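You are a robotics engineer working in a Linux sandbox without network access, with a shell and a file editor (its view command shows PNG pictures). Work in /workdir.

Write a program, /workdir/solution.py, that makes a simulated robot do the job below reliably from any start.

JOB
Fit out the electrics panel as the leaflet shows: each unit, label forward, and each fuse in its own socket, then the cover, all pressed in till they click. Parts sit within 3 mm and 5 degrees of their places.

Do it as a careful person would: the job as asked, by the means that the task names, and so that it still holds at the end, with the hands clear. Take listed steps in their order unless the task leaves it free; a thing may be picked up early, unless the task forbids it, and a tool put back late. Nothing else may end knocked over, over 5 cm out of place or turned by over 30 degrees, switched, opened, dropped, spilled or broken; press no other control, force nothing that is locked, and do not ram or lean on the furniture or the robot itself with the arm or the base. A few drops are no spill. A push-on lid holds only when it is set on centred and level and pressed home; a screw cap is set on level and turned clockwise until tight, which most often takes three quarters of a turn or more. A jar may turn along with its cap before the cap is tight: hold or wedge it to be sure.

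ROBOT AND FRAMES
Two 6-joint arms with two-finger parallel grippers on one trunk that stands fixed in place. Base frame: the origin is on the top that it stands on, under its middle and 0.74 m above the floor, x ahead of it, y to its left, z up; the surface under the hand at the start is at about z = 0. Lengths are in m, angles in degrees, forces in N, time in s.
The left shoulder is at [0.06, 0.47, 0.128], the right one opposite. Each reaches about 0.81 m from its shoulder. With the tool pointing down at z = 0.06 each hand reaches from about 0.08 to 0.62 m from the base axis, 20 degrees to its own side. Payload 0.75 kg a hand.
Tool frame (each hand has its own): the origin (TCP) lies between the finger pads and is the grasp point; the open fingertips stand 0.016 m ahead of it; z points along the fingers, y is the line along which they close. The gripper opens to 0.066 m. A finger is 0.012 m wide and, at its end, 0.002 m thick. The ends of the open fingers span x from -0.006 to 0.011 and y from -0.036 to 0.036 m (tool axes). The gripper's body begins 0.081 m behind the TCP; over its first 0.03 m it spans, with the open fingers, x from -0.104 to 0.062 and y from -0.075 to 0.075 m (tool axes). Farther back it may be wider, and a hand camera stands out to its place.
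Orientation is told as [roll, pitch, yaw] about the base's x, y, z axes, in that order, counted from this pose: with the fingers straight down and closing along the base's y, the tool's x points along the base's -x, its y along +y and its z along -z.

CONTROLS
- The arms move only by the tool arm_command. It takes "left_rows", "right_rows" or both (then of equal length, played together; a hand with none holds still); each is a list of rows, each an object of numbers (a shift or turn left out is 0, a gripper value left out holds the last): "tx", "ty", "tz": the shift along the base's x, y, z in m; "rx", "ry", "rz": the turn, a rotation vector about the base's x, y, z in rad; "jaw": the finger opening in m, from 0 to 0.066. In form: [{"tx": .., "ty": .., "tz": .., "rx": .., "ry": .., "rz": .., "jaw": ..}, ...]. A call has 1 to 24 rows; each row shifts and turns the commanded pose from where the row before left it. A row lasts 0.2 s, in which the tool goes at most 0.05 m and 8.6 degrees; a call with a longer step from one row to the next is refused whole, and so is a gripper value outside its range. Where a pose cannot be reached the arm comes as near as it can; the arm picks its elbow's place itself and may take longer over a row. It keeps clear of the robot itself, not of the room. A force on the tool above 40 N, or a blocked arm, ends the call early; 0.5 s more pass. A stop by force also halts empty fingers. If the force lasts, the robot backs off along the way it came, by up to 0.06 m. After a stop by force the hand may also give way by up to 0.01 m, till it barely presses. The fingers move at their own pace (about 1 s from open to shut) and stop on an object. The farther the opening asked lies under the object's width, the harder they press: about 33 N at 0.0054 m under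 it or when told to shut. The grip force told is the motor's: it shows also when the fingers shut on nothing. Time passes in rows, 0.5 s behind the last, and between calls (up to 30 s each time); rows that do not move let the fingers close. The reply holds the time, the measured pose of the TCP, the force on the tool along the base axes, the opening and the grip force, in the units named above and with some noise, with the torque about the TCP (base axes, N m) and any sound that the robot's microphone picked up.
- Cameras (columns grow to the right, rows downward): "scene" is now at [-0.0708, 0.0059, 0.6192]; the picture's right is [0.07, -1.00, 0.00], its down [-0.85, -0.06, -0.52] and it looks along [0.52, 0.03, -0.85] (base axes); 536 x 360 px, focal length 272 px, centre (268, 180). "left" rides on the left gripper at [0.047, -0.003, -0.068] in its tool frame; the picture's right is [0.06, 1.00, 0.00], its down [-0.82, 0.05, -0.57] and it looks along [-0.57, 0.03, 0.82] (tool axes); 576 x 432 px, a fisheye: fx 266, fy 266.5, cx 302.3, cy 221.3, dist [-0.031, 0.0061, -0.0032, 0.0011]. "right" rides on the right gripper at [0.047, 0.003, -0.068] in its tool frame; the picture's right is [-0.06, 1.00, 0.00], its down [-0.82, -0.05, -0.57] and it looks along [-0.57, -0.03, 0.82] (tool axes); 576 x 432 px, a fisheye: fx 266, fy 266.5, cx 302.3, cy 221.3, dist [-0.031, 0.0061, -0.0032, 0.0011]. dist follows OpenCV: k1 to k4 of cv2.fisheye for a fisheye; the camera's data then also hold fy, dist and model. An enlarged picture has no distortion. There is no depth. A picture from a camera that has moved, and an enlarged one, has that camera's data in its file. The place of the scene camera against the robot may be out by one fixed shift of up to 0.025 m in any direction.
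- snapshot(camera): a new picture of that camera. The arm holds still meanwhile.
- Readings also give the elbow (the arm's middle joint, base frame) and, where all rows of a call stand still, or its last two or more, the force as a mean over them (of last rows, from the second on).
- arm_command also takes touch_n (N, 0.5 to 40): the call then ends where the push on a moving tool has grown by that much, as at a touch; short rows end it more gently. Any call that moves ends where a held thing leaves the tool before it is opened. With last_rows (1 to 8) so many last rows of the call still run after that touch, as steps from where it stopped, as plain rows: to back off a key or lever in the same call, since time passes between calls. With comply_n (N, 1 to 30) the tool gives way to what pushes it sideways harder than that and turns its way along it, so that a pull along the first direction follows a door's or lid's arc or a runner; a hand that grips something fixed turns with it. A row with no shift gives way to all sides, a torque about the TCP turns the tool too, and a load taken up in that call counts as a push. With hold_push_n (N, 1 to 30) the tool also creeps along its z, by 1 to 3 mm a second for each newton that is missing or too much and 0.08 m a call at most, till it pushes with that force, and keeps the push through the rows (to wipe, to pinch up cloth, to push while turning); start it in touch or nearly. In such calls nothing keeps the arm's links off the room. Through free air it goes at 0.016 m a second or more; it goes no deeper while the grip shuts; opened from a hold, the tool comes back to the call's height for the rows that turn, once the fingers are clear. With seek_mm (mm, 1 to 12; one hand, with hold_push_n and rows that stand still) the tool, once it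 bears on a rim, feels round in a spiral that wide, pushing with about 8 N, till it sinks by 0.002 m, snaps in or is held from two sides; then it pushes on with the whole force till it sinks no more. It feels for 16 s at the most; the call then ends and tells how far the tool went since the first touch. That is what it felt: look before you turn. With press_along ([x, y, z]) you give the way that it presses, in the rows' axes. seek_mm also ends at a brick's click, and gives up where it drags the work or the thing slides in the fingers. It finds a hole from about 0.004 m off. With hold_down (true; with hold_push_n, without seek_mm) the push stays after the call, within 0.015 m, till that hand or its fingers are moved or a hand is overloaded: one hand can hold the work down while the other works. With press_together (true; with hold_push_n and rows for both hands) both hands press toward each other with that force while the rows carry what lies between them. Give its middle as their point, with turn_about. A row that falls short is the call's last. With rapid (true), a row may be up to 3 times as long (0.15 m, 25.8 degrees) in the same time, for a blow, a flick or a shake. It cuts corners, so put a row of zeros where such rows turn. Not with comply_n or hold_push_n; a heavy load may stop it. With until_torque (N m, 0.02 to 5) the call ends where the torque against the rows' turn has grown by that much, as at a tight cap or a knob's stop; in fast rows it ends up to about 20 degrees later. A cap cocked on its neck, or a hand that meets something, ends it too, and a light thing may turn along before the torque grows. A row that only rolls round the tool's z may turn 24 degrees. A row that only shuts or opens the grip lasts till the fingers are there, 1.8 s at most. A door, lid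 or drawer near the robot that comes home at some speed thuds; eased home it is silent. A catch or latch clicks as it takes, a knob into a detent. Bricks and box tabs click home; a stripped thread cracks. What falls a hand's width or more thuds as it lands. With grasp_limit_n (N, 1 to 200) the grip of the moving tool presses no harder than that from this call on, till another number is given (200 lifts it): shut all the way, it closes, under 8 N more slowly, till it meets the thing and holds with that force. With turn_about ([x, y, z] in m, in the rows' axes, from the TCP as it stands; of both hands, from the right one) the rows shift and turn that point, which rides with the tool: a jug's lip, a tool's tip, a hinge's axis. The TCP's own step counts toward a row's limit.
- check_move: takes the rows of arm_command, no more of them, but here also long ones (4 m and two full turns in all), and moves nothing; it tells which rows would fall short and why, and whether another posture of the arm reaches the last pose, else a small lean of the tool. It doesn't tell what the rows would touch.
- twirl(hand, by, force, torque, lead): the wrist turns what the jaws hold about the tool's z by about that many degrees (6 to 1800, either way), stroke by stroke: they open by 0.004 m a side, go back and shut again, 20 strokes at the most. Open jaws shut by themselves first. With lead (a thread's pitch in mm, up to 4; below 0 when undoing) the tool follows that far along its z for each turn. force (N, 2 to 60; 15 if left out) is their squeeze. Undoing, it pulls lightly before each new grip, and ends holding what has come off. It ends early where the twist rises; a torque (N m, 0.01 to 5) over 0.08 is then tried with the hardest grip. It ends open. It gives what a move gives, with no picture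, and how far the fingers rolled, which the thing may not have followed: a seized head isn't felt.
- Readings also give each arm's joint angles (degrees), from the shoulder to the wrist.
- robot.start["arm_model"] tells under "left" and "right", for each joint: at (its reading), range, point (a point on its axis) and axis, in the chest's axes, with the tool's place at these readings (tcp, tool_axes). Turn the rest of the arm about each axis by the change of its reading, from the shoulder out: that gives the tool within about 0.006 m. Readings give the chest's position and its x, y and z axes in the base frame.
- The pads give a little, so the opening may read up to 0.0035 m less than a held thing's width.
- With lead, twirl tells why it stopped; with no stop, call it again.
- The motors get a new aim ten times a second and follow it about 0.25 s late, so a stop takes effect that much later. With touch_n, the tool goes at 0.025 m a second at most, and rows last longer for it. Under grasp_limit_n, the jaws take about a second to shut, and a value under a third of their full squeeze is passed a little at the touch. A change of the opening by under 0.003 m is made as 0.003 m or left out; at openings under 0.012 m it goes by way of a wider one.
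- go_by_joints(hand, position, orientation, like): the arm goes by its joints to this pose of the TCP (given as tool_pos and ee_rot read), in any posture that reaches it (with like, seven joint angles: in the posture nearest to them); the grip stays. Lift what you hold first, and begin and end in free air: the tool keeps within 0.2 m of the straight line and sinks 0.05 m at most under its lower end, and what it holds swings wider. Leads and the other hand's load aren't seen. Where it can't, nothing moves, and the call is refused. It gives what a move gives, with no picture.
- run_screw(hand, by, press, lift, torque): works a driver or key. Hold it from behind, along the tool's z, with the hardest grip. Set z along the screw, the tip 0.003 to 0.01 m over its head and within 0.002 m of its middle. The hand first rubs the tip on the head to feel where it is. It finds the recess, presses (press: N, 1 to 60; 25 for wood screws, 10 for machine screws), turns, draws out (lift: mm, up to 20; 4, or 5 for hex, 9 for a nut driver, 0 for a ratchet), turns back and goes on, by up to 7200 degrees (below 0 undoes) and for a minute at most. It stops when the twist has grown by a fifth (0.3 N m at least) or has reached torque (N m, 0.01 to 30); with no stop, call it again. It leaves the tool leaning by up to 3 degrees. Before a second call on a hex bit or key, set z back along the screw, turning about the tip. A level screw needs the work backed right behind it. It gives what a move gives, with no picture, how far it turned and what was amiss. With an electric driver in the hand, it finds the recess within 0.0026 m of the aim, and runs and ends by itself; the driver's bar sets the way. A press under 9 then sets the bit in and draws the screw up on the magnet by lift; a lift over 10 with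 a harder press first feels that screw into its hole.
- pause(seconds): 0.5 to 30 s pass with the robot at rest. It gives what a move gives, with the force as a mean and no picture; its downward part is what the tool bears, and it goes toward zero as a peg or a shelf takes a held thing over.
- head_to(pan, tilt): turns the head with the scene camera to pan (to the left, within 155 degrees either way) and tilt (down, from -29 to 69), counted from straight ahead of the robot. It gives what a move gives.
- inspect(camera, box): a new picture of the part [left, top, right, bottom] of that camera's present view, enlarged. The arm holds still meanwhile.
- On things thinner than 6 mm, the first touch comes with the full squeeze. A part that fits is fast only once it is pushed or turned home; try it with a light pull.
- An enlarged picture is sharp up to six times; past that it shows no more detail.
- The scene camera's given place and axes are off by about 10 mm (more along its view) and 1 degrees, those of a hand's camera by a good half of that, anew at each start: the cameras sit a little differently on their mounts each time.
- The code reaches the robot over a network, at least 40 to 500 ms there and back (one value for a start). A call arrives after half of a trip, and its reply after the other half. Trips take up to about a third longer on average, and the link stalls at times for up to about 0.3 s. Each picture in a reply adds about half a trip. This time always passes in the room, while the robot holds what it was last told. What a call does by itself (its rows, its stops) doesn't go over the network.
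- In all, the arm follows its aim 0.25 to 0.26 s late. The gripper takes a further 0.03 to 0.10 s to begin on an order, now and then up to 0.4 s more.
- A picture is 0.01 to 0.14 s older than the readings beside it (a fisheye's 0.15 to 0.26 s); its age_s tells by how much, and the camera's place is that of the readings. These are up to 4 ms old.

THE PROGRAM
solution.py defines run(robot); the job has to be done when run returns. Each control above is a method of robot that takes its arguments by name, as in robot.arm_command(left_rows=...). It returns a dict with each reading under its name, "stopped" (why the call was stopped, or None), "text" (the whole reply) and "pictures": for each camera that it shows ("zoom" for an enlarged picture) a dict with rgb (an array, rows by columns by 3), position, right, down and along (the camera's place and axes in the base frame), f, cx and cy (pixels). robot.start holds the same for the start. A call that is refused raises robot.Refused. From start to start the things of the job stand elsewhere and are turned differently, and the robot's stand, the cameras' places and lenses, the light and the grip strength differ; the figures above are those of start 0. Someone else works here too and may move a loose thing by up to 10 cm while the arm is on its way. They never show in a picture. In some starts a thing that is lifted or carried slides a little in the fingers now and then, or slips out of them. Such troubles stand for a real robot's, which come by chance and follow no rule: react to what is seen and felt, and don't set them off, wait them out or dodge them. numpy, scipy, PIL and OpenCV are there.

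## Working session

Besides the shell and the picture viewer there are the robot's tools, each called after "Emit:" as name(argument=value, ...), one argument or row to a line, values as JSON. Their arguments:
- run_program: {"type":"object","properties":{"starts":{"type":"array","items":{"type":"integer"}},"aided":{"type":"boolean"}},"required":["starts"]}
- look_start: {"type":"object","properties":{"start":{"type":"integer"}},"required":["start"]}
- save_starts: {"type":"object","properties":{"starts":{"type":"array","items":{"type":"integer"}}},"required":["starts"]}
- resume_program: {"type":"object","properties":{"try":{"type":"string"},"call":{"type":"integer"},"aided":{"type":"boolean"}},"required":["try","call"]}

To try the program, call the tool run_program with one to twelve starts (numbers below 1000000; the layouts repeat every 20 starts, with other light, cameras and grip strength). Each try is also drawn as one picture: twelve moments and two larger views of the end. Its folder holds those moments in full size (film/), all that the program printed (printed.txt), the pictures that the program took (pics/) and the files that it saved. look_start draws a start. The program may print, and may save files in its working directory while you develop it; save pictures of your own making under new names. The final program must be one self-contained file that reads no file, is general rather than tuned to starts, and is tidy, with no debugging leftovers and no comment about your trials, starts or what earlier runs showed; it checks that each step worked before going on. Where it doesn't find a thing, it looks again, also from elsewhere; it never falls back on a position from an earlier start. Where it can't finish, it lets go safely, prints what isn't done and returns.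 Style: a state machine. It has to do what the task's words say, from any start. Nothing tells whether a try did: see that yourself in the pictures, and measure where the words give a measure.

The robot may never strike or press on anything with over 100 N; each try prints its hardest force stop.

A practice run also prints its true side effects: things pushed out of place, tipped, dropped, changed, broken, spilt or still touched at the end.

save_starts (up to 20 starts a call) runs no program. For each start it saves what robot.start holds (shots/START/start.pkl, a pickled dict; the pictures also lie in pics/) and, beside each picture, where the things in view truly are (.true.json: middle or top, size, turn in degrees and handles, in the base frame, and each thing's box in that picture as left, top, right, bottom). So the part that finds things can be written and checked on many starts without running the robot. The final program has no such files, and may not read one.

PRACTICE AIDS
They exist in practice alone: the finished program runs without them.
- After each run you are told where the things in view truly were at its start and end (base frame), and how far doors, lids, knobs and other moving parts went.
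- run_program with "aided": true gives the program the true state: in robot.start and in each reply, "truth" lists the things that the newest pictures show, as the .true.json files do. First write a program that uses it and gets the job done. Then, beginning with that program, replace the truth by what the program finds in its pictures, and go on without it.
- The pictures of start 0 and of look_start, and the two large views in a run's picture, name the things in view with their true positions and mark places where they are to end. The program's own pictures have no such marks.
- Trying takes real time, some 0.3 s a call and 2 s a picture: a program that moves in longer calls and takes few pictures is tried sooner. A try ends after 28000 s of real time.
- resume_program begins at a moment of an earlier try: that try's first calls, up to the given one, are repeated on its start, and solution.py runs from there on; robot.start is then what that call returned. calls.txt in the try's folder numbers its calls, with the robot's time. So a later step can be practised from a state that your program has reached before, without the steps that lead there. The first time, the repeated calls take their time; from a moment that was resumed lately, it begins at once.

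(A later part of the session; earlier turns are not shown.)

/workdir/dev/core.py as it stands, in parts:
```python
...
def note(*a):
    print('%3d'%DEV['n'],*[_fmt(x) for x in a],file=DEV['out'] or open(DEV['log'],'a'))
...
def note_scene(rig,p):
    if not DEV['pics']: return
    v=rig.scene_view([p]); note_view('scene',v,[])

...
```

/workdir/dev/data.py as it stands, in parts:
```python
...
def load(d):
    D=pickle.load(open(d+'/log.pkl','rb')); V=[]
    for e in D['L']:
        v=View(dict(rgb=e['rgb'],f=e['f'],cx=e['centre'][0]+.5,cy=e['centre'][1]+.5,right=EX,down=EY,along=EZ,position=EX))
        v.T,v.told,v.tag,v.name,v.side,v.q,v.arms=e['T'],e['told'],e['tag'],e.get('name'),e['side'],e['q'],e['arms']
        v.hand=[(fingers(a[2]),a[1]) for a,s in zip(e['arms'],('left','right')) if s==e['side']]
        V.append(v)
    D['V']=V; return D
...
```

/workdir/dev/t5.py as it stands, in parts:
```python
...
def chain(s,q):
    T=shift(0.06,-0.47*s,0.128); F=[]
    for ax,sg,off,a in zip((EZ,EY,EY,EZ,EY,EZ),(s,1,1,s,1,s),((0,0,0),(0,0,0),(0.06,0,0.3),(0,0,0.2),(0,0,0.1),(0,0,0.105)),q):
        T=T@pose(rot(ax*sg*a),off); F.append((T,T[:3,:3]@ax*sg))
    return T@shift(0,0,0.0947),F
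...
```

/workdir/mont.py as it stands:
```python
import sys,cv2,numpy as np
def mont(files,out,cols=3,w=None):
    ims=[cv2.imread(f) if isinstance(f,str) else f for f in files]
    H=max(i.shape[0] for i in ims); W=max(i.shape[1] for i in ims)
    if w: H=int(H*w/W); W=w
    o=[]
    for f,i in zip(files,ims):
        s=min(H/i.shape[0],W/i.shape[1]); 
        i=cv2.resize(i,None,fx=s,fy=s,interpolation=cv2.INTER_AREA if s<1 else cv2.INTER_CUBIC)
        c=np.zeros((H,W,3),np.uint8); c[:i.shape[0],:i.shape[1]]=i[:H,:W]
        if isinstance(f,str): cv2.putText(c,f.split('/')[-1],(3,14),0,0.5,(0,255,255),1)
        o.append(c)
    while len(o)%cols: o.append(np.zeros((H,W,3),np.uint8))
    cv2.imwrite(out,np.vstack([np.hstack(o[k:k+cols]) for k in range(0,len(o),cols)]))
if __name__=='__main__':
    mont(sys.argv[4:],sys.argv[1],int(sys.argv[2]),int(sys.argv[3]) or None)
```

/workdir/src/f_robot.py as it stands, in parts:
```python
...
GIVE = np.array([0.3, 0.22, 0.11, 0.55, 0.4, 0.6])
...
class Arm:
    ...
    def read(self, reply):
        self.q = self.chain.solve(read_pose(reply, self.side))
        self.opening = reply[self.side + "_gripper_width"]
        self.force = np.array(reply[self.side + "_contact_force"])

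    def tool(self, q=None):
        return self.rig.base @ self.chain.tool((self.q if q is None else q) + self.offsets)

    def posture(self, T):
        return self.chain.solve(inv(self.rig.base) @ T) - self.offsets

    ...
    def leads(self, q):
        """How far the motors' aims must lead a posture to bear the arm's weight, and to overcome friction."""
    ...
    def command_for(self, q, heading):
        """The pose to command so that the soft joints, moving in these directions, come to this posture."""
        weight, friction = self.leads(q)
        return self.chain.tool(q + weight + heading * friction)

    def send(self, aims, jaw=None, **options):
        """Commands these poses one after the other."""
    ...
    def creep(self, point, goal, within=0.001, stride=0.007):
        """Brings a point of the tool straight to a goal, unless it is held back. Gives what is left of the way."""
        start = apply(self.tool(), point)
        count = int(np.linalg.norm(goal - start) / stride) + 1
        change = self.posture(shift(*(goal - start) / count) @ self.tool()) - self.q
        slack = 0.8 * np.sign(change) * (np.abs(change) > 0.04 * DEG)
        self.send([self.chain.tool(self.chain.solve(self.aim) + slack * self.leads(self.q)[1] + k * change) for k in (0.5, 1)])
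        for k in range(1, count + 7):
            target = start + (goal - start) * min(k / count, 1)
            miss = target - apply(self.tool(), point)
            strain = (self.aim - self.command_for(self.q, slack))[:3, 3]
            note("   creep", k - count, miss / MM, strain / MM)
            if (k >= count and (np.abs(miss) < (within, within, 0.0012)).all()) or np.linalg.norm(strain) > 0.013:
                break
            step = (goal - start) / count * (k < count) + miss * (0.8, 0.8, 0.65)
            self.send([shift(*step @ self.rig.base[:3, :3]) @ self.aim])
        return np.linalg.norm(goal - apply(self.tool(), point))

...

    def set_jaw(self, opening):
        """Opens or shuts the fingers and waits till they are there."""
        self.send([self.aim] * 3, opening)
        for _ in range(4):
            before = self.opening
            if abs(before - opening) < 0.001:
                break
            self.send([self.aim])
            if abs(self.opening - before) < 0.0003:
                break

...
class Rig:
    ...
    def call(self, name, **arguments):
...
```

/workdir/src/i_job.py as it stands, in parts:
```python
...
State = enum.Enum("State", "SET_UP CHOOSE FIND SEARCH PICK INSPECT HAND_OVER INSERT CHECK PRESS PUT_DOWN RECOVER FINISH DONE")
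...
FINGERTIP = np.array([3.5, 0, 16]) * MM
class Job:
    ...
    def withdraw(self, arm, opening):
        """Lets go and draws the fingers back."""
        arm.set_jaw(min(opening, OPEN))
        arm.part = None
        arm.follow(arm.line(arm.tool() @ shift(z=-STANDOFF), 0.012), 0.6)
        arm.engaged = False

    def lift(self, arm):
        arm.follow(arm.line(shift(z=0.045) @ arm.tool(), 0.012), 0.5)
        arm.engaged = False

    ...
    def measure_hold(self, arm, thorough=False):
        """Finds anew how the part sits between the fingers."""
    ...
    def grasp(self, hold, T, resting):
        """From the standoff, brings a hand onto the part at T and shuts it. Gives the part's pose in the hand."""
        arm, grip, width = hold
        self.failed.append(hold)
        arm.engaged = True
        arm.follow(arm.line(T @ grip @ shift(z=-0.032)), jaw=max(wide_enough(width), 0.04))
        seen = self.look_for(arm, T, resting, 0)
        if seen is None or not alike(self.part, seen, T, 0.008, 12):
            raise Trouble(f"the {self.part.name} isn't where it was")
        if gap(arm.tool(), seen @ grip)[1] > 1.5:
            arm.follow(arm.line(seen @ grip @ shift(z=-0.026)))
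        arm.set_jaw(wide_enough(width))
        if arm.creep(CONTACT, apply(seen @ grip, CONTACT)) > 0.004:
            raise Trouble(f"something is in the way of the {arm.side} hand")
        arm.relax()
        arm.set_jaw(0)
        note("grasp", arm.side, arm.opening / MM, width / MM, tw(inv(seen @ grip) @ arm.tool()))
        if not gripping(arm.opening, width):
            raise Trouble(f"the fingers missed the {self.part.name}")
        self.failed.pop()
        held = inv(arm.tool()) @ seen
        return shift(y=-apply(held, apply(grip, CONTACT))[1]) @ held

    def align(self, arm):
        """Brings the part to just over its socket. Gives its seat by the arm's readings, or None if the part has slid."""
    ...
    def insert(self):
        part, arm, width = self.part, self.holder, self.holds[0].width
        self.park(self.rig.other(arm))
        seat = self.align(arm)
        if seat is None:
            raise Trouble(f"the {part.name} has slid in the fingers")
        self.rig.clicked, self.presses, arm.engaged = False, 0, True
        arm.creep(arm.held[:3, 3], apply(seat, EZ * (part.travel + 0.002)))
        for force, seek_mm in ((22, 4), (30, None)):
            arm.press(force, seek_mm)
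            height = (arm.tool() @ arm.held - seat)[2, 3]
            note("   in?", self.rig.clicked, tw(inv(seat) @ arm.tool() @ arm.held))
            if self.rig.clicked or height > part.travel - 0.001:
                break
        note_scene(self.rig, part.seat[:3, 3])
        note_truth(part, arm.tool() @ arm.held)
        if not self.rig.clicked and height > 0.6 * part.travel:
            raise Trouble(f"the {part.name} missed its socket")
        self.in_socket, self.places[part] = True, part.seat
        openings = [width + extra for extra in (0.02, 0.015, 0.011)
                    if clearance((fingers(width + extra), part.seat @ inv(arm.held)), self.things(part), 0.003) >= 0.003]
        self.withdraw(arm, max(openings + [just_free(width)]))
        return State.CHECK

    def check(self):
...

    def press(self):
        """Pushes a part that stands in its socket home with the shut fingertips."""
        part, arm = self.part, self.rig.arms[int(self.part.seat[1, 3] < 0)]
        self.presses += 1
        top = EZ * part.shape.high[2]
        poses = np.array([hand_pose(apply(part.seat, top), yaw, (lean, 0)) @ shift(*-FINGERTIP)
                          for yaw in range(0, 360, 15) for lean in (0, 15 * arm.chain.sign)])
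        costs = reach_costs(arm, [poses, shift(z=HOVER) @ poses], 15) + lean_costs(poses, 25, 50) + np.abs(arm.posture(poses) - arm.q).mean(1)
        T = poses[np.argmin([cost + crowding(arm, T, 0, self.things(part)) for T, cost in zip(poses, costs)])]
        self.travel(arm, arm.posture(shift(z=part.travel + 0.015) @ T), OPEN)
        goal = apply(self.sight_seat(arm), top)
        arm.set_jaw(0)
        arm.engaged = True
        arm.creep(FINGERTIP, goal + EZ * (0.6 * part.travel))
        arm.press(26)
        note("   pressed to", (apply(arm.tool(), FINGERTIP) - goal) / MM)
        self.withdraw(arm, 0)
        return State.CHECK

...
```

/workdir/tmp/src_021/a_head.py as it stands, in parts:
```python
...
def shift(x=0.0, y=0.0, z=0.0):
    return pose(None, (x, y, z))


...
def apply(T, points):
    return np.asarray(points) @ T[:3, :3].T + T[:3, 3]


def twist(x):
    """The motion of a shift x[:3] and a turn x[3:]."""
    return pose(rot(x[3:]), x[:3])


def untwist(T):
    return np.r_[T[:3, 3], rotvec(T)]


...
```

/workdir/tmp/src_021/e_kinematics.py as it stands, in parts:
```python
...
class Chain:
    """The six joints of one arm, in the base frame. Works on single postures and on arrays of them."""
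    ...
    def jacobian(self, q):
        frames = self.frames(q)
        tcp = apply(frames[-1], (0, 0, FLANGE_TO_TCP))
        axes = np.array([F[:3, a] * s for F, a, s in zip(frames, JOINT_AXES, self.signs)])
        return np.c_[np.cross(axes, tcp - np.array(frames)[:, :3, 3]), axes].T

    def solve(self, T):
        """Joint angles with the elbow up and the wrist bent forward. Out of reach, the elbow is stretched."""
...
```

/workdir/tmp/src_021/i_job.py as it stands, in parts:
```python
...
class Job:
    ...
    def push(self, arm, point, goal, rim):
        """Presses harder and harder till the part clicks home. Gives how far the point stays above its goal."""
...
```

```bash
cd /workdir; for s in 1 4; do grep -E "=====|TROUBLE|TEXT|in\?|pressed|check|plan" runs/022_start$s/log.txt | cut -c1-150 | grep -v "=====.*\(CHOOSE\|CHECK\|FIND\)" | awk '!/check/ || !seen[$3 $4]++'; echo; done | head -150
```

```text
  0 ===== SET_UP None 0 real 0
 48 ===== PICK ignition unit 79.50 real 116
 48 plan ignition unit 1.44 3 -0.30 -0.30 [0.00 0.00] ((right [-1.00 0.00 -0.00] [0.00 -1.00 0.00] [0.00 0.00 34]) (left [0.00 -0.00 -1.00] [-1.00 0.0
 62 ===== INSPECT ignition unit 130.10 real 134
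 66 plan ignition unit 1.75 2 0.00 -0.30 [0.00 0.00] ((right [-1.00 -0.01 -0.02] [0.01 -1.00 -0.00] [-0.27 -0.05 35]) (left [0.00 -0.00 -1.00] [-1.00 
 66 ===== HAND_OVER ignition unit 136.60 real 148
 90 ===== INSPECT ignition unit 180.00 real 189
 91 plan ignition unit -0.30 1 0.00 -0.30 [0.00] ((left [0.00 -0.01 -1.00] [-1.00 -0.00 -0.00] [0.06 0.54 33]))
 91 ===== INSERT ignition unit 180.00 real 192
102    TEXT heard: snap | stopped in row 2 (left hand): it sank and bears again, or is held from two sides; the commanded pose is now the measured one
102    pressed [0.50 -1.10 -0.80] (the left tool went since the first touch: [-0.0005, 0.0007, -0.01])
102    in? True [0.09 -0.30 -0.41 -1.15 -0.37 0.01]
107 check ignition unit 0.56 296.50 [0.80 0.21 -1.20 0.09 0.39 0.00]
110 ===== PICK voltage regulator 208.30 real 230
110 plan voltage regulator 2.38 44 0.45 -0.30 [0.19 0.00] ((left [-1.00 0.00 -0.00] [0.00 -1.00 0.00] [5.50 0.00 39]) (right [0.00 -0.00 -1.00] [-1.00
124 ===== INSPECT voltage regulator 235.70 real 253
129 plan voltage regulator 1.74 2 0.00 -0.30 [0.00 0.00] ((left [-1.00 -0.00 0.00] [0.00 -1.00 -0.00] [4.82 0.08 38]) (right [0.00 -0.00 -1.00] [-1.00
129 ===== HAND_OVER voltage regulator 246.00 real 270
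150 ===== INSPECT voltage regulator 290.60 real 315
151 plan voltage regulator -0.30 1 0.00 -0.30 [0.00] ((right [0.01 -0.00 -1.00] [-1.00 0.00 -0.01] [-0.02 -0.14 31]))
151 ===== INSERT voltage regulator 290.60 real 318
161    pressed [10 22 7.70] (the right tool went since the first touch: [-0.0006, -0.0005, 0.0001])
161    in? False [0.06 1.16 0.97 2.03 -0.84 1.45]
162    TEXT heard: snap
162    pressed [2.40 4.10 33] ()
162    in? True [0.98 2.42 -0.81 3.84 -1.65 1.96]
167 check voltage regulator 0.65 293.20 [0.45 0.04 -1.20 0.03 0.07 1.20]
170 ===== PICK starter relay 336.90 real 394
170 plan starter relay 1.47 3 -0.30 -0.30 [0.00 0.00] ((left [-1.00 0.00 0.00] [-0.00 -1.00 0.00] [0.00 0.00 26]) (right [0.00 -0.00 -1.00] [1.00 0.00
184 ===== INSPECT starter relay 365.00 real 415
189 plan starter relay 2.08 3 0.00 0.03 [0.00 0.00] ((left [-0.00 1.00 0.01] [-1.00 -0.00 -0.00] [0.05 0.30 26]) (right [0.00 -0.00 -1.00] [0.00 1.00 
189 ===== HAND_OVER starter relay 377.00 real 432
209 ===== INSPECT starter relay 418.80 real 473
210 plan starter relay 0.16 1 0.00 0.16 [0.00] ((right [0.02 0.01 -1.00] [0.01 1.00 0.01] [0.22 0.06 24]))
210 ===== INSERT starter relay 418.80 real 475
220    TEXT heard: snap | stopped in row 2 (right hand): it sank and bears again, or is held from two sides; the commanded pose is now the measured on
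220    pressed [-1.60 -2.50 -0.30] (the right tool went since the first touch: [0.0004, -0.0002, -0.0076])
220    in? True [1.06 0.44 -0.53 1.02 -0.63 0.55]
225 check starter relay 0.75 188.40 [0.15 -0.21 -0.01 0.29 0.73 0.25]
227 ===== PICK flasher relay 448.30 real 518
227 plan flasher relay 1.45 3 -0.29 -0.30 [0.00 0.00] ((right [-0.50 0.87 0.00] [-0.87 -0.50 0.00] [0.00 0.00 28]) (left [0.00 0.00 -1.00] [-0.50 0.87
242 ===== INSPECT flasher relay 478.20 real 542
248 plan flasher relay 1.74 2 0.00 -0.30 [0.00 0.00] ((right [-0.50 0.87 0.01] [-0.87 -0.50 0.00] [-0.27 0.41 28]) (left [0.00 0.00 -1.00] [-0.50 0.87
248 ===== HAND_OVER flasher relay 492.40 real 562
267 ===== INSPECT flasher relay 531.20 real 595
268 plan flasher relay -0.30 1 0.00 -0.30 [0.00] ((left [0.00 0.00 -1.00] [-0.52 0.85 0.00] [0.39 0.16 28]))
268 ===== INSERT flasher relay 531.20 real 598
278    TEXT heard: snap | stopped in row 2 (left hand): it sank and bears again, or is held from two sides; the commanded pose is now the measured one
278    pressed [-0.10 0.10 2.70] (the left tool went since the first touch: [0.0001, -0.0002, -0.0079])
278    in? True [0.34 -0.47 -0.16 -1.08 -0.37 0.10]
283 check flasher relay 0.76 106.40 [0.02 -0.01 0.34 0.07 -0.36 0.16]
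285 ===== PICK red fuse 559.10 real 636
285 plan red fuse -0.05 4 -0.03 -0.03 [0.01] ((right [0.00 0.00 -1.00] [0.00 1.00 0.00] [0.00 0.00 15]))
285 plan red fuse -0.05 4 -0.03 -0.03 [0.01] ((right [0.00 0.00 -1.00] [0.00 1.00 0.00] [0.00 0.00 15]))
299 ===== INSPECT red fuse 585.20 real 656
300 plan red fuse 0.04 1 0.00 0.04 [0.00] ((right [-0.00 0.00 -1.00] [-0.00 1.00 0.00] [0.52 0.02 14]))
300 plan red fuse 0.04 1 0.00 0.04 [0.00] ((right [0.00 -0.00 -1.00] [0.00 -1.00 0.00] [-0.52 -0.02 14]))
300 ===== INSERT red fuse 585.20 real 658
310    TEXT heard: snap | stopped in row 2 (right hand): it sank and bears again, or is held from two sides; the commanded pose is now the measured on
310    pressed [-0.90 -1.60 2.90] (the right tool went since the first touch: [0.0002, -0.0001, -0.0056])
310    in? True [0.34 0.13 -0.63 0.14 0.01 0.31]
315 check red fuse 0.73 76.00 [0.04 0.13 0.32 0.86 0.44 0.32]
317 ===== PICK blue fuse 609.70 real 693
317 plan blue fuse -0.06 4 -0.04 -0.03 [0.01] ((left [0.00 0.00 -1.00] [0.00 1.00 0.00] [0.00 0.00 15]))
317 plan blue fuse -0.06 4 -0.04 -0.03 [0.01] ((left [0.00 0.00 -1.00] [0.00 1.00 0.00] [0.00 0.00 15]))
331 ===== INSPECT blue fuse 635.00 real 712
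332 plan blue fuse -0.07 1 0.00 -0.07 [0.00] ((left [-0.00 0.00 -1.00] [-0.01 1.00 0.00] [-1.03 0.03 15]))
332 plan blue fuse -0.07 1 0.00 -0.07 [0.00] ((left [0.00 -0.00 -1.00] [0.01 -1.00 0.00] [1.03 -0.03 15]))
332 ===== INSERT blue fuse 635.00 real 714
342    TEXT heard: snap | stopped in row 2 (left hand): it sank and bears again, or is held from two sides; the commanded pose is now the measured one
342    pressed [-0.90 2.30 3.60] (the left tool went since the first touch: [-0.0005, 0.0, -0.0055])
342    in? True [0.23 -0.68 0.48 -0.91 -0.32 -0.05]
347 check blue fuse 0.64 77.00 [0.09 0.02 0.28 0.00 0.43 -0.93]
349 ===== PICK yellow fuse 664.60 real 756
349 plan yellow fuse -0.03 4 -0.01 -0.03 [0.01] ((right [0.00 0.00 -1.00] [0.00 1.00 0.00] [0.00 0.00 15]))
349 plan yellow fuse -0.03 4 -0.01 -0.03 [0.01] ((right [0.00 0.00 -1.00] [0.00 1.00 0.00] [0.00 0.00 15]))
363 ===== INSPECT yellow fuse 689.20 real 773
364 plan yellow fuse -0.12 1 0.00 -0.12 [0.00] ((right [-0.00 -0.00 -1.00] [-0.00 1.00 -0.00] [0.11 0.01 15]))
364 plan yellow fuse -0.12 1 0.00 -0.12 [0.00] ((right [0.00 0.00 -1.00] [0.00 -1.00 -0.00] [-0.11 -0.01 15]))
364 ===== INSERT yellow fuse 689.20 real 775
373    TEXT heard: snap | stopped in row 2 (right hand): it sank and bears again, or is held from two sides; the commanded pose is now the measured on
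373    pressed [-1.90 -2.60 1.30] (the right tool went since the first touch: [0.0003, -0.0002, -0.0054])
373    in? True [0.81 0.36 -0.63 1.35 -0.50 0.17]
378 check yellow fuse 0.88 77.00 [0.03 0.08 0.39 0.21 0.29 -0.09]
380 ===== PICK fuse cover 715.20 real 812
380 plan fuse cover 0.70 24 -0.15 0.78 [0.08] ((right [0.00 0.26 -0.97] [1.00 0.00 0.00] [0.00 0.00 18]))
380 plan fuse cover 0.41 28 -0.30 0.63 [0.08] ((left [0.00 -0.00 -1.00] [1.00 0.00 0.00] [0.00 0.00 18]))
394 ===== INSPECT fuse cover 742.50 real 832
395 plan fuse cover 0.78 1 0.00 0.78 [0.00] ((left [0.03 -0.02 -1.00] [1.00 0.00 0.03] [0.37 1.14 16]))
395 plan fuse cover 3.25 1 0.00 3.25 [0.00] ((left [-0.03 0.02 -1.00] [-1.00 -0.00 0.03] [-0.37 -1.14 16]))
395 ===== INSERT fuse cover 742.50 real 834
403    TEXT heard: snap | stopped in row 2 (left hand): it sank and bears again, or is held from two sides; the commanded pose is now the measured one
403    pressed [0.40 -0.20 -1.00] (the left tool went since the first touch: [0.0, 0.0001, -0.0012])
403    in? True [-0.07 -0.48 0.21 -1.91 -0.08 0.53]
408 check fuse cover 0.81 327.00 [-0.13 -0.01 -0.53 -0.08 0.17 0.12]
408 ===== FINISH fuse cover 766.30 real 864

  0 ===== SET_UP None 0 real 0
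 48 ===== PICK ignition unit 88.70 real 128
 48 plan ignition unit -0.03 2 -0.14 0.11 [0.00] ((right [0.00 0.26 -0.97] [1.00 0.00 0.00] [0.00 0.00 34]))
 63 ===== INSPECT ignition unit 151.10 real 151
 68 plan ignition unit 0.84 1 0.00 0.84 [0.00] ((right [-0.03 0.23 -0.97] [1.00 0.02 -0.03] [0.27 -0.23 34]))
 68 ===== INSERT ignition unit 162.10 real 171
 81    TEXT stopped in row 2 (right hand): it sank and bears again, or is held from two sides; the commanded pose is now the measured one
 81    pressed [-0.10 -0.90 2.80] (the right tool went since the first touch: [-0.0006, -0.0006, -0.0103])
 81    in? False [0.55 1.76 0.65 2.23 -0.79 -0.52]
 82    TEXT heard: snap
 82    pressed [-6.90 -13 28] ()
 82    in? True [1.43 7.35 -5.03 5.04 -1.97 -0.89]
 84    TEXT stopped in row 1 (right hand): the force on the tool passed its limit at 40 N (the readings are from after the stop); the commanded pose i
 84 TROUBLE the right arm was stopped: stopped in row 1 (right hand): the force on the tool passed its limit at 40 N (the readings are from after the 
 84 ===== RECOVER ignition unit 203.50 real 214
 89 check ignition unit 0.62 260.70 [0.57 0.27 -0.79 0.11 0.88 0.14]
 91 ===== PICK voltage regulator 215.10 real 229
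 91 plan voltage regulator 1.44 3 -0.30 -0.30 [0.00 0.00] ((left [-1.00 0.00 -0.00] [0.00 -1.00 0.00] [0.00 0.00 32]) (right [0.00 -0.00 -1.00] [1.00 
110 ===== INSPECT voltage regulator 251.80 real 255
115 plan voltage regulator 1.73 2 0.00 -0.30 [0.00 0.00] ((left [-1.00 -0.00 0.02] [0.00 -1.00 -0.00] [-1.14 0.08 33]) (right [0.00 -0.00 -1.00] [1.00
115 ===== HAND_OVER voltage regulator 263.00 real 273
134 ===== INSPECT voltage regulator 303.90 real 314
135 plan voltage regulator -0.30 1 0.00 -0.30 [0.00] ((right [-0.01 -0.01 -1.00] [1.00 0.00 -0.01] [0.10 -0.83 31]))
135 ===== INSERT voltage regulator 303.90 real 317
145    pressed [-3.90 2.60 13] (the right tool went since the first touch: [0.0002, -0.001, -0.0008])
145    in? False [1.16 0.08 0.32 1.98 -0.46 0.27]
146    TEXT heard: snap
146    pressed [-6.60 -5.70 28] ()
146    in? True [1.80 5.02 -11 3.90 -1.52 0.14]
149    TEXT heard: pop
151 check voltage regulator 0.66 254.20 [0.34 0.04 0.90 0.01 -0.19 1.08]
151 ===== PRESS voltage regulator 359.10 real 396
159    TEXT heard: snap
159    pressed [-4.50 -6.50 28] ()
159    pressed to [0.70 0.04 1.51]
165 ===== PICK starter relay 386.60 real 425
165 plan starter relay 1.47 3 -0.30 -0.30 [0.00 0.00] ((left [-1.00 0.00 0.00] [-0.00 -1.00 0.00] [0.00 0.00 26]) (right [0.00 -0.00 -1.00] [-1.00 0.0
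179 ===== INSPECT starter relay 416.10 real 445
183 plan starter relay 1.73 2 0.00 -0.30 [0.00 0.00] ((left [-1.00 -0.00 0.05] [0.00 -1.00 0.00] [-0.97 0.10 27]) (right [0.00 -0.00 -1.00] [-1.00 0.0
183 ===== HAND_OVER starter relay 423.00 real 459
202 ===== INSPECT starter relay 469.80 real 499
203 plan starter relay -0.30 1 0.00 -0.30 [0.00] ((right [-0.01 -0.01 -1.00] [-1.00 0.00 0.01] [-0.15 -0.54 24]))
203 ===== INSERT starter relay 469.80 real 501
213    TEXT heard: snap | stopped in row 2 (right hand): it sank and bears again, or is held from two sides; the commanded pose is now the measured on
213    pressed [-0.30 -1.00 -0.50] (the right tool went since the first touch: [-0.0005, -0.0004, -0.0106])
213    in? True [0.49 0.87 -0.28 0.66 -0.82 -0.13]
218 check starter relay 0.79 166.70 [0.05 -0.14 0.69 -0.23 -0.07 -0.25]
220 ===== PICK flasher relay 503.00 real 551
220 plan flasher relay 1.44 3 -0.30 -0.30 [0.00 0.00] ((right [-0.50 0.87 0.00] [-0.87 -0.50 0.00] [0.00 0.00 28]) (left [0.00 0.00 -1.00] [-0.50 0.87
234 ===== INSPECT flasher relay 535.10 real 572
239 plan flasher relay 1.73 2 0.00 -0.30 [0.00 0.00] ((right [-0.52 0.85 0.02] [-0.86 -0.52 0.00] [-0.77 1.04 27]) (left [0.00 0.00 -1.00] [-0.50 0.87
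239 ===== HAND_OVER flasher relay 545.00 real 588
258 ===== INSPECT flasher relay 587.60 real 622
```

View /workdir/runs/022_start4/film.png

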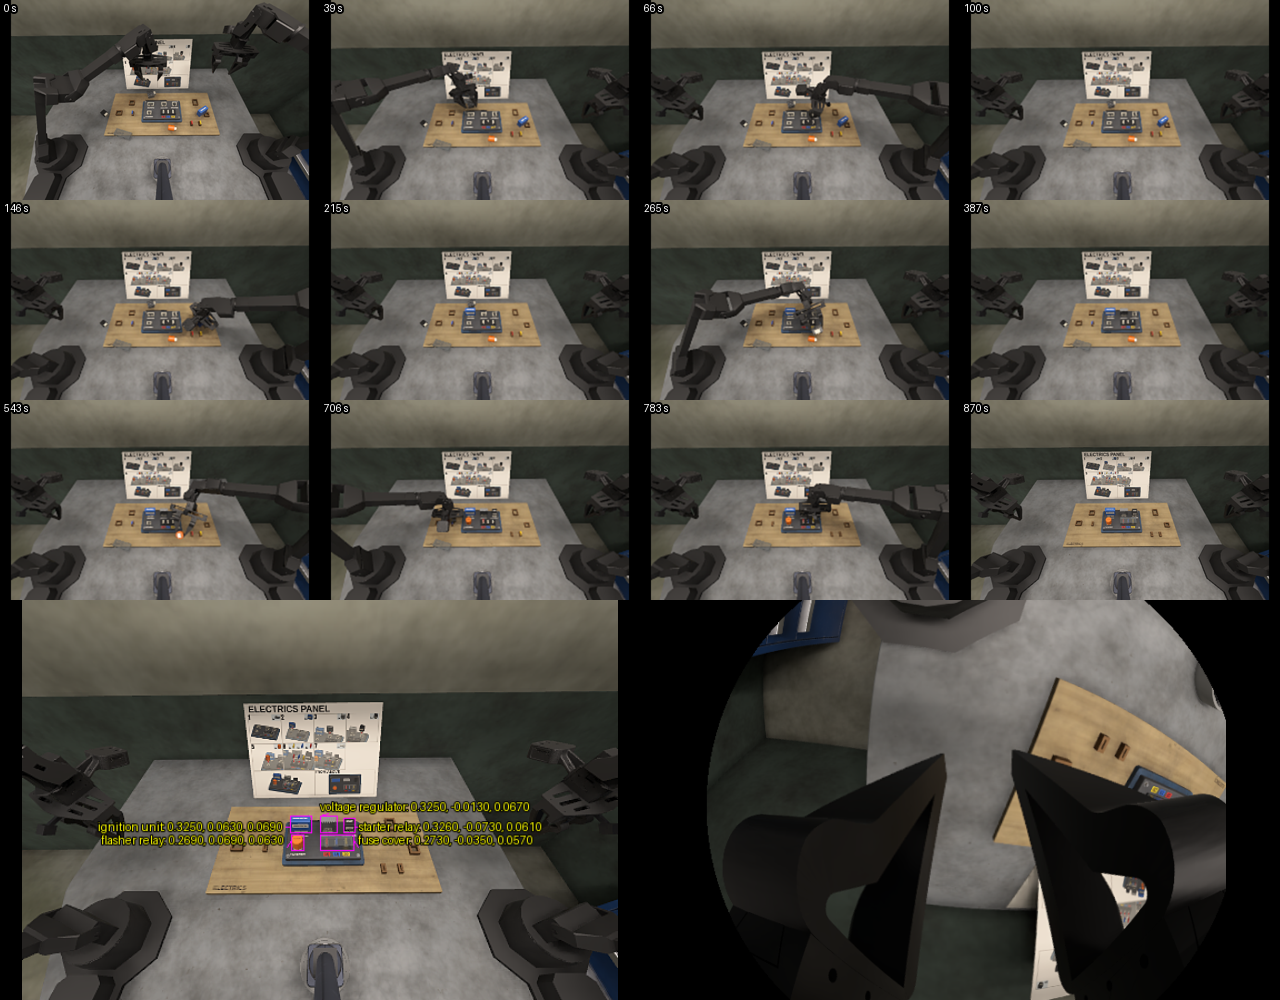

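```bash
cd /workdir && cat > dev/t26.py <<'E'
import sys; sys.path.insert(0,'/workdir/dev')
from core import *
class R_: pass
X=[];Y=[]
for run in ['015_start2','016_start2','017_start2']:
    R=pickle.load(open(f'runs/{run}/raw.pkl','rb'))
    for r in R:
        if 'torque' not in r: continue
        ch=Chain(r['side']); a=Arm.__new__(Arm); a.chain=ch
        if r['side']!='left' or r['tag']=='go': continue
        lead=(ch.solve(r['aim'])-r['q']-a.leads(r['q'])[0])/DEG
        tau=np.r_[r['force'],r['torque']]@ch.jacobian(r['q'])
        X.append(-tau*GIVE);Y.append(lead)
X=np.array(X);Y=np.array(Y); print(len(X))
for j in range(6):
    p=np.polyfit(X[:,j],Y[:,j],1); print(j,p,'res',np.std(Y[:,j]-np.polyval(p,X[:,j])).round(3),'std',Y[:,j].std().round(3),X[:,j].std().round(3), 'diff slope',(np.diff(X[:,j])@np.diff(Y[:,j])/(np.diff(Y[:,j])@np.diff(Y[:,j]))).round(2))
E
python dev/t26.py; grep -E "creep" runs/022_start1/log.txt | cut -c1-80 | head -70
```

```text
104
0 [-0.02 -0.05] res 0.086 std 0.086 0.071 diff slope -0.14
1 [0.33 0.45] res 0.421 std 0.425 0.191 diff slope 0.16
2 [ 0.02 -0.05] res 0.26 std 0.26 0.15 diff slope -0.04
3 [-0.05  0.13] res 0.074 std 0.074 0.057 diff slope 0.12
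4 [ 0.13 -0.04] res 0.186 std 0.193 0.377 diff slope 0.49
5 [ 0.42 -0.11] res 0.167 std 0.167 0.015 diff slope 0.02
 55    creep -3 [0.08 -0.92 -2.90] [0.27 -0.37 -2.69]
 56    creep -2 [0.52 -0.27 -1.12] [0.64 -0.39 -2.80]
 57    creep -1 [0.05 -0.02 -0.23] [0.46 -0.29 -2.67]
 58    creep 0 [-0.08 -0.16 0.16] [0.22 -0.38 -2.46]
 76    creep -4 [-0.77 -0.51 -1.91] [-0.92 -0.51 -1.96]
 77    creep -3 [0.67 0.66 -1.05] [-0.08 0.24 -2.45]
 78    creep -2 [-0.04 -0.06 -0.39] [-0.19 0.02 -2.57]
 79    creep -1 [0.10 -0.30 0.80] [-0.06 -0.27 -1.77]
 80    creep 0 [0.66 -0.73 1.58] [0.59 -0.95 -0.59]
 81    creep 1 [0.65 -0.53 1.99] [1.11 -1.34 0.83]
 82    creep 2 [0.65 -0.53 1.99] [1.62 -1.76 2.13]
 83    creep 3 [0.66 -0.63 2.10] [2.14 -2.29 3.52]
 84    creep 4 [0.19 0.07 0.77] [2.17 -2.09 3.56]
 98    creep -1 [0.33 0.08 -0.52] [0.42 -0.46 -0.57]
 99    creep 0 [0.14 0.39 -1.42] [0.41 0.02 -1.86]
100    creep 1 [-0.25 1.05 -1.15] [0.22 0.84 -2.49]
101    creep 2 [-0.05 0.77 -0.53] [0.23 1.47 -2.63]
116    creep -4 [-0.58 0.78 -1.21] [0.34 -0.00 -0.93]
117    creep -3 [-0.24 0.53 -0.02] [0.26 0.41 -0.56]
118    creep -2 [-0.20 0.28 -0.33] [0.15 0.61 -0.92]
119    creep -1 [-0.06 0.14 -0.13] [0.17 0.73 -0.98]
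120    creep 0 [0.38 -0.21 0.66] [0.61 0.52 -0.31]
139    creep -4 [1.03 -0.06 -1.13] [0.71 0.21 -1.11]
140    creep -3 [-0.11 0.10 -1.16] [0.24 0.31 -1.95]
141    creep -2 [0.09 -0.66 -0.08] [0.16 -0.36 -1.72]
142    creep -1 [0.16 0.22 0.61] [0.13 -0.03 -1.17]
143    creep 0 [-0.17 -0.13 0.88] [-0.23 -0.21 -0.59]
158    creep -1 [-0.30 -0.46 -1.06] [-0.10 -0.13 -0.19]
159    creep 0 [0.25 0.16 -1.43] [0.18 0.17 -1.25]
160    creep 1 [0.16 0.06 -0.53] [0.28 0.19 -1.28]
176    creep -4 [-0.71 0.17 -1.56] [-0.45 0.08 -1.18]
177    creep -3 [0.29 -0.39 -1.87] [-0.02 -0.31 -2.54]
178    creep -2 [-0.47 0.03 0.01] [-0.50 -0.15 -1.93]
179    creep -1 [-0.12 0.38 -0.02] [-0.49 0.25 -1.98]
180    creep 0 [0.05 0.20 -0.03] [-0.39 0.42 -2.04]
198    creep -4 [-0.81 0.32 -1.84] [-0.38 0.52 -0.90]
199    creep -3 [-0.63 -0.02 -0.17] [-1.09 0.48 -0.52]
200    creep -2 [-0.53 -0.54 -0.82] [-1.66 -0.03 -1.37]
201    creep -1 [0.39 0.25 0.14] [-1.35 0.34 -1.01]
202    creep 0 [0.80 -0.08 0.47] [-0.81 0.24 -0.66]
218    creep -1 [-0.56 -0.49 -1.96] [0.24 -0.12 -1.34]
219    creep 0 [-0.58 -0.65 -1.11] [-0.26 -0.61 -1.79]
234    creep -4 [-0.02 -1.43 -1.73] [-0.24 -0.37 -0.84]
235    creep -3 [0.19 -0.77 -0.65] [-0.20 -0.83 -0.92]
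236    creep -2 [-0.02 0.62 0.01] [-0.38 -0.05 -0.69]
237    creep -1 [0.05 0.02 -0.23] [-0.42 -0.18 -0.97]
238    creep 0 [-0.02 -0.72 -0.16] [-0.61 -0.88 -1.10]
257    creep -4 [0.79 -0.15 -1.61] [-0.07 -0.22 -1.86]
258    creep -3 [0.46 0.19 0.24] [0.28 0.03 -1.16]
259    creep -2 [-0.46 0.32 0.69] [-0.23 0.36 -0.69]
260    creep -1 [0.12 -0.32 -0.31] [0.04 -0.02 -1.31]
261    creep 0 [-0.60 -0.69 0.35] [-0.55 -0.61 -0.99]
276    creep -1 [-1.12 0.45 -2.35] [-1.12 0.07 -2.28]
277    creep 0 [-0.03 -0.10 -0.49] [-0.92 -0.09 -1.94]
291    creep -4 [0.06 -0.46 -1.08] [-0.43 -0.32 -0.89]
292    creep -3 [0.51 0.02 -0.49] [-0.07 -0.16 -1.01]
293    creep -2 [0.45 0.14 -0.31] [0.15 -0.02 -1.17]
294    creep -1 [0.24 -0.49 -0.20] [0.12 -0.49 -1.31]
295    creep 0 [-0.19 -0.19 0.09] [-0.29 -0.57 -1.18]
307    creep -1 [-0.03 0.89 1.40] [-0.42 0.50 1.59]
308    creep 0 [-0.34 0.54 -1.71] [-0.80 0.81 -0.62]
309    creep 1 [0.00 0.80 -0.60] [-0.78 1.44 -0.63]
323    creep -4 [-0.52 -0.02 -0.94] [-0.83 0.13 -0.56]
324    creep -3 [-0.79 0.12 -1.08] [-1.48 0.28 -1.34]
325    creep -2 [-0.14 -0.36 0.39] [-1.44 -0.05 -0.61]
326    creep -1 [-0.12 0.21 -0.56] [-1.49 0.24 -1.34]
327    creep 0 [0.11 0.25 0.00] [-1.32 0.47 -1.17]
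339    creep -1 [0.32 0.55 -1.78] [0.20 0.55 -1.22]
340    creep 0 [0.28 -0.23 -1.45] [0.37 0.29 -2.03]
341    creep 1 [-0.27 0.56 -0.85] [0.09 0.81 -2.40]
```

```bash
cd /workdir && python - <<'E'
p='src/f_robot.py'; s=open(p).read()
a=s.index('    def press(self'); b=s.index('    def set_jaw(self')
s=s[:a]+'''    def push(self, point):
        """Pushes a point of the tool straight down, harder and harder, till something clicks."""
        start, level, down = self.tool(), self.q, -self.rig.base[2, :3]
        for _ in range(9):
            note("   push", (self.tool() - start)[:3, 3] / MM, self.force, gap(self.tool(), start)[1])
            if self.rig.clicked or self.force[2] > 31:
                break
            lever = self.chain.tool(self.q)[:3, :3] @ point
            harder = 3.2 * DEG * GIVE * (np.r_[down, np.cross(lever, down)] @ self.chain.jacobian(self.q))
            deeper = self.posture(shift(z=(self.tool() - start)[2, 3]) @ start)
            self.send([self.chain.tool(self.chain.solve(self.aim) + deeper - level + harder)])
            level = deeper
        self.relax()

    def seek(self):
        """Feels round for a hole below what the hand holds, and presses it in."""
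        rows = self.side + "_rows"
        reply = self.rig.call("arm_command", **{rows: [{}] * 2}, hold_push_n=22, seek_mm=4, press_along=[0, 0, -1])
        note("   sought", self.force, [l[:200] for l in reply["text"].split("\\n") if "went" in l])
        if not reply["stopped"]:
            self.rig.call("arm_command", **{rows: [{}] * 12}, comply_n=1)
            note("   complied", self.force)
        self.forget_aim()

    def forget_aim(self):
        self.aim, self.aim_known = self.command_for(self.q, 0), False

    def relax(self):
        """Gently takes all push off the motors."""
        way = untwist(inv(self.aim) @ self.command_for(self.q, 0))
        self.send([self.aim @ twist(way * k) for k in (0.3, 0.6, 0.85, 1)])

'''+s[b:]
s=s.replace("np.linalg.norm(strain) > 0.013","np.linalg.norm(strain) > 0.01")
open(p,'w').write(s)
p='src/i_job.py'; s=open(p).read()
a=s.index('        arm.creep(arm.held[:3, 3], apply(seat'); b=s.index('        note_scene(self.rig, part.seat')
s=s[:a]+'''        foot = arm.held[:3, 3]

        def height():
            return apply(arm.tool(), foot)[2] - seat[2, 3]

        arm.creep(foot, apply(seat, EZ * (part.travel + 0.002)))
        if part.stands or arm.creep(foot, apply(seat, EZ * (part.travel - 0.004))) > 0.002:
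            arm.seek()
        if not self.rig.clicked and height() < part.travel - 0.001:
            arm.push(foot)
        note("   in?", self.rig.clicked, tw(inv(seat) @ arm.tool() @ arm.held))
'''+s[b:]
s=s.replace("and height > 0.6 * part.travel","and height() > 0.6 * part.travel")
s=s.replace('''        arm.engaged = True
        arm.creep(FINGERTIP, goal + EZ * (0.6 * part.travel))
        arm.press(26)
''','''        self.rig.clicked, arm.engaged = False, True
        arm.creep(FINGERTIP, goal + EZ * 0.004)
        arm.push(FINGERTIP)
''')
open(p,'w').write(s)
E
cat > tmp/cfg.py <<'E'
resume='022_start4/ckpt/135.pkl'
def edit(job,state):
    arm=job.holder; part=job.part; rig=job.rig
    seat=job.align(arm); foot=arm.held[:3,3]
    P=lambda t: note('XX',t,tw(inv(seat)@arm.tool()@arm.held),arm.force,rig.clicked)
    for k in range(2):
        rig.clicked=False
        arm.creep(foot, apply(seat, EZ * (part.travel + 0.002)))
        left=arm.creep(foot, apply(seat, EZ * (part.travel - 0.004))); P('crept %.4f'%left)
        if left>0.002: arm.seek(); P('sought')
        arm.push(foot); P('pushed')
        if k==0:
            job.lift(arm); job.measure_hold(arm); seat=job.align(arm); foot=arm.held[:3,3]
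    arm.send([shift(0.003,0.008,-0.012)@arm.aim]); P('strained')
    rig.call("arm_command", right_rows=[{}] * 12, comply_n=1); P('complied')
    arm.forget_aim()
    arm.set_jaw(0.04); P('opened')
    job.in_socket, job.places[part] = True, part.seat
    job.withdraw(arm,0.04); P('withdrawn')
    job.press(); job.check()
    return State.DONE
E
```

```text
(no output)
```

Emit:
resume_program(
  try="022_start4",
  call=135,
  aided=true,
)

```text
start 4: the program ran to its end; ended at 419 s after 75 calls; force stops 1, the hardest at 40 N; side effects: none; picture: runs/023_start4/film.png
truly, at the start (base frame, m): ignition unit middle [0.274, -0.224, 0.042], turned 123.0 degrees; voltage regulator middle [0.417, 0.062, 0.026], turned -163.0 degrees; starter relay middle [0.282, 0.329, 0.014], turned 145.0 degrees; flasher relay middle [0.186, -0.055, 0.029], turned 171.0 degrees; red fuse middle [0.214, -0.16, 0.029], turned -90.0 degrees; blue fuse middle [0.279, 0.165, 0.029], turned -90.0 degrees; yellow fuse middle [0.214, -0.205, 0.029], turned -90.0 degrees; fuse cover middle [0.156, 0.197, 0.026], turned -107.0 degrees; electrics panel middle [0.295, 0.0, 0.034], turned -90.0 degrees; electrics board middle [0.294, 0.0, 0.014], turned -90.0 degrees; electrics leaflet middle [0.577, 0.027, 0.133], turned -90.0 degrees
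truly, at the end (base frame, m): ignition unit middle [0.324, 0.063, 0.069], turned -90.0 degrees; voltage regulator middle [0.324, -0.013, 0.067], turned -90.0 degrees; starter relay middle [0.282, 0.329, 0.014], turned 145.0 degrees; flasher relay middle [0.184, -0.054, 0.029], turned 171.0 degrees; red fuse middle [0.214, -0.16, 0.029], turned -90.0 degrees; blue fuse middle [0.279, 0.165, 0.029], turned -90.0 degrees; yellow fuse middle [0.214, -0.205, 0.029], turned -90.0 degrees; fuse cover middle [0.156, 0.197, 0.026], turned -107.0 degrees
Not done: starter relay, flasher relay, red fuse, blue fuse, yellow fuse, fuse cover
```

```bash
cd /workdir; cat runs/023_start4/log.txt | grep -v slid | cut -c1-150
```

```text
138 hold right 0.71 0.78 369.00 23.00 [0.03 -0.03 0.18 -0.11 -0.31 -0.09]
138    truth  voltage regulator est-true [-0.19 -0.21 -1.02] tilt 0.4/1 yaw 0.4/-90 true-seat [-1.42 1.00 43]
139 seat 0.75 567.85 [0.21 0.56 -0.12 0.01 -0.06 0.13]
139 align [-1.76 0.05 42 -0.42 0.02 0.27]
141 hold right 0.69 0.75 370.80 23.00 [0.00 0.01 0.02 0.11 0.01 0.05]
141    truth  voltage regulator est-true [0.10 -0.72 -1.18] tilt 0.2/0 yaw 0.1/-90 true-seat [-0.42 1.00 23]
142 seat 0.73 553.25 [-0.02 0.47 -0.63 -0.06 0.04 0.08]
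142 align [-0.40 -0.22 23 0.05 0.13 0.01]
143    creep -1 [-0.57 -0.78 -0.91] [-0.16 -0.54 -0.92]
144    creep 0 [-0.12 0.26 -0.04] [-0.23 -0.21 -0.67]
145    creep 0 [-0.06 0.57 6.65] [-1.34 -1.45 -5.68]
146    creep 1 [-0.17 0.29 6.61] [-1.49 -1.20 -1.36]
147    creep 2 [0.12 0.64 6.38] [-1.43 -0.76 2.63]
148    creep 3 [0.11 0.92 4.25] [-1.43 -0.12 4.56]
149    creep 4 [-0.00 0.80 1.02] [-1.54 0.35 4.00]
149 XX crept 0.0013 [0.00 -0.80 6.98 -0.96 0.59 0.01] [-3.60 -8.70 -3.90] False
149    push [0.00 0.00 0.00] [-3.60 -8.70 -3.90] 0.00
150    push [0.00 -0.10 0.00] [1.00 -1.30 2.40] 0.10
151    push [0.00 -0.10 -0.10] [0.70 1.30 2.10] 0.10
152    push [0.22 0.02 -4.92] [-2.20 -5.10 -1.20] 0.50
153    push [0.02 0.13 -5.72] [1.90 1.00 12] 0.50
154    TEXT heard: snap
154    push [0.12 -0.16 -6.59] [2.50 3.90 18] 0.37
155 XX pushed [-0.07 -0.79 0.18 -1.27 0.88 -0.04] [-5.20 -9.20 -9.40] True
156    TEXT heard: pop
157 hold right 0.68 0.76 370.80 23.20 [-0.27 -0.15 -0.13 -0.70 1.24 0.05]
157    truth  voltage regulator est-true [-0.08 -0.81 -0.26] tilt 0.6/1 yaw -0.1/-90 true-seat [0.58 1.00 42]
159 hold right 0.70 0.77 370.80 23.20 [0.03 0.00 -0.03 0.01 0.06 -0.03]
159    truth  voltage regulator est-true [-0.11 -0.79 -0.56] tilt 0.1/0 yaw 0.1/-90 true-seat [0.58 1.00 43]
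160 seat 0.74 574.35 [0.08 0.21 -0.18 -0.02 -0.06 0.15]
160 align [0.45 0.03 43 0.11 0.03 -0.07]
162 hold right 0.69 0.75 368.80 23.20 [-0.00 -0.01 0.04 0.10 -0.00 0.05]
162    truth  voltage regulator est-true [-0.14 -0.67 -1.78] tilt 0.1/0 yaw -0.0/-90 true-seat [0.58 0.00 24]
163 seat 0.74 568.65 [-0.09 -0.34 -1.44 -0.15 0.06 0.10]
163 align [0.47 -0.44 24 0.04 0.01 -0.11]
164    creep -1 [-0.32 -0.00 -1.11] [-0.50 0.59 -1.41]
165    creep 0 [-0.85 -0.59 -1.83] [-1.22 0.05 -2.83]
166    creep 1 [0.15 0.12 1.75] [-1.01 0.14 -0.50]
167    creep 2 [0.35 0.11 2.05] [-0.69 0.23 0.94]
168    creep 3 [0.46 0.01 2.25] [-0.31 0.22 2.47]
169    creep 4 [0.63 0.19 2.28] [0.15 0.34 3.92]
170    creep 5 [0.53 -0.00 0.88] [0.56 0.30 4.00]
171    creep 0 [0.06 0.01 5.09] [-0.39 -1.40 -2.68]
172    creep 1 [0.03 -0.01 5.12] [-0.44 -1.49 0.61]
173    creep 2 [0.03 -0.01 5.02] [-0.42 -1.50 3.84]
174    creep 3 [-0.05 -0.09 3.11] [-0.59 -1.59 5.19]
175    creep 4 [-0.04 0.29 2.15] [-0.62 -1.35 6.22]
176    creep 5 [-0.08 0.30 1.04] [-0.75 -1.11 6.51]
176 XX crept 0.0011 [0.08 -0.30 6.96 -0.88 0.76 -0.05] [-3.50 -3.70 -5.90] False
176    push [0.00 0.00 0.00] [-3.50 -3.70 -5.90] 0.00
177    push [-0.00 -0.20 -0.10] [5.30 8.50 3.30] 0.00
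178    push [0.10 -0.01 -0.16] [-1.50 -2.40 -0.40] 0.22
179    push [0.10 -0.21 -0.26] [2.30 2.90 3.20] 0.22
180    push [0.11 -0.20 -3.02] [-0.30 1.00 3.10] 0.50
181    push [0.22 -0.18 -4.19] [2.70 5.80 11] 0.42
182    push [0.22 -0.48 -4.79] [4.70 8.10 19] 0.42
183    TEXT heard: snap
183    push [0.12 -0.47 -5.59] [-3.50 -4.00 14] 0.42
184 XX pushed [-0.31 -0.68 1.06 -1.19 1.03 0.09] [-3.30 -4.90 -8.00] True
185 XX strained [-0.19 -0.38 1.37 -1.80 1.41 0.12] [-18 -31 3.60] True
186 XX complied [0.02 0.01 1.37 -1.80 1.41 0.13] [-16 -28 3.70] True
187 XX opened [3.70 6.95 0.90 -0.38 0.56 0.17] [-4.60 -8.80 -1.00] True
189 XX withdrawn [8.92 16 46 0.42 -0.01 0.25] [-2.70 -4.00 -2.40] True
191 seat 0.77 805.05 [0.09 0.78 0.33 0.03 0.05 0.12]
193    creep -2 [0.23 -0.47 -1.12] [0.53 -0.26 1.14]
194    creep -1 [0.16 -0.03 -2.93] [0.61 -0.21 -1.39]
195    creep 0 [-0.38 -0.21 -1.64] [0.22 -0.43 -2.03]
196    creep 1 [-0.36 -0.21 -1.14] [-0.09 -0.61 -2.59]
196    push [0.00 0.00 0.00] [1.30 1.30 2.40] 0.00
197    push [-0.30 -0.66 -4.41] [2.80 5.70 13] 0.04
198    push [-0.30 -0.65 -4.35] [2.10 3.90 18] 0.23
199    push [-0.30 -0.75 -4.32] [2.60 4.20 20] 0.37
200    push [-0.20 -0.75 -4.29] [1.20 2.70 20] 0.50
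201    push [-0.20 -0.65 -4.19] [-5.40 -9.40 18] 0.50
202    push [-0.09 -0.75 -4.09] [-5.10 -8.80 18] 0.46
203    push [-0.09 -0.75 -4.09] [-4.80 -8.50 22] 0.46
204    push [-0.09 -0.85 -4.09] [0.30 -0.60 30] 0.46
206    pressed to [0.21 0.06 2.39]
210 check ignition unit 0.65 260.70 [0.55 0.36 -0.62 0.25 0.78 0.19]
210    truth  ignition unit est-true [1.36 -0.76 -0.72] tilt 0.8/0 yaw 0.2/-90 true-seat [-0.42 1.00 0.10]
210 check voltage regulator 0.66 244.00 [0.41 0.03 -0.70 0.02 -0.10 -0.28]
210    truth  voltage regulator est-true [0.78 -0.98 -0.80] tilt 0.1/0 yaw -0.3/-90 true-seat [-0.42 1.00 0.10]
```

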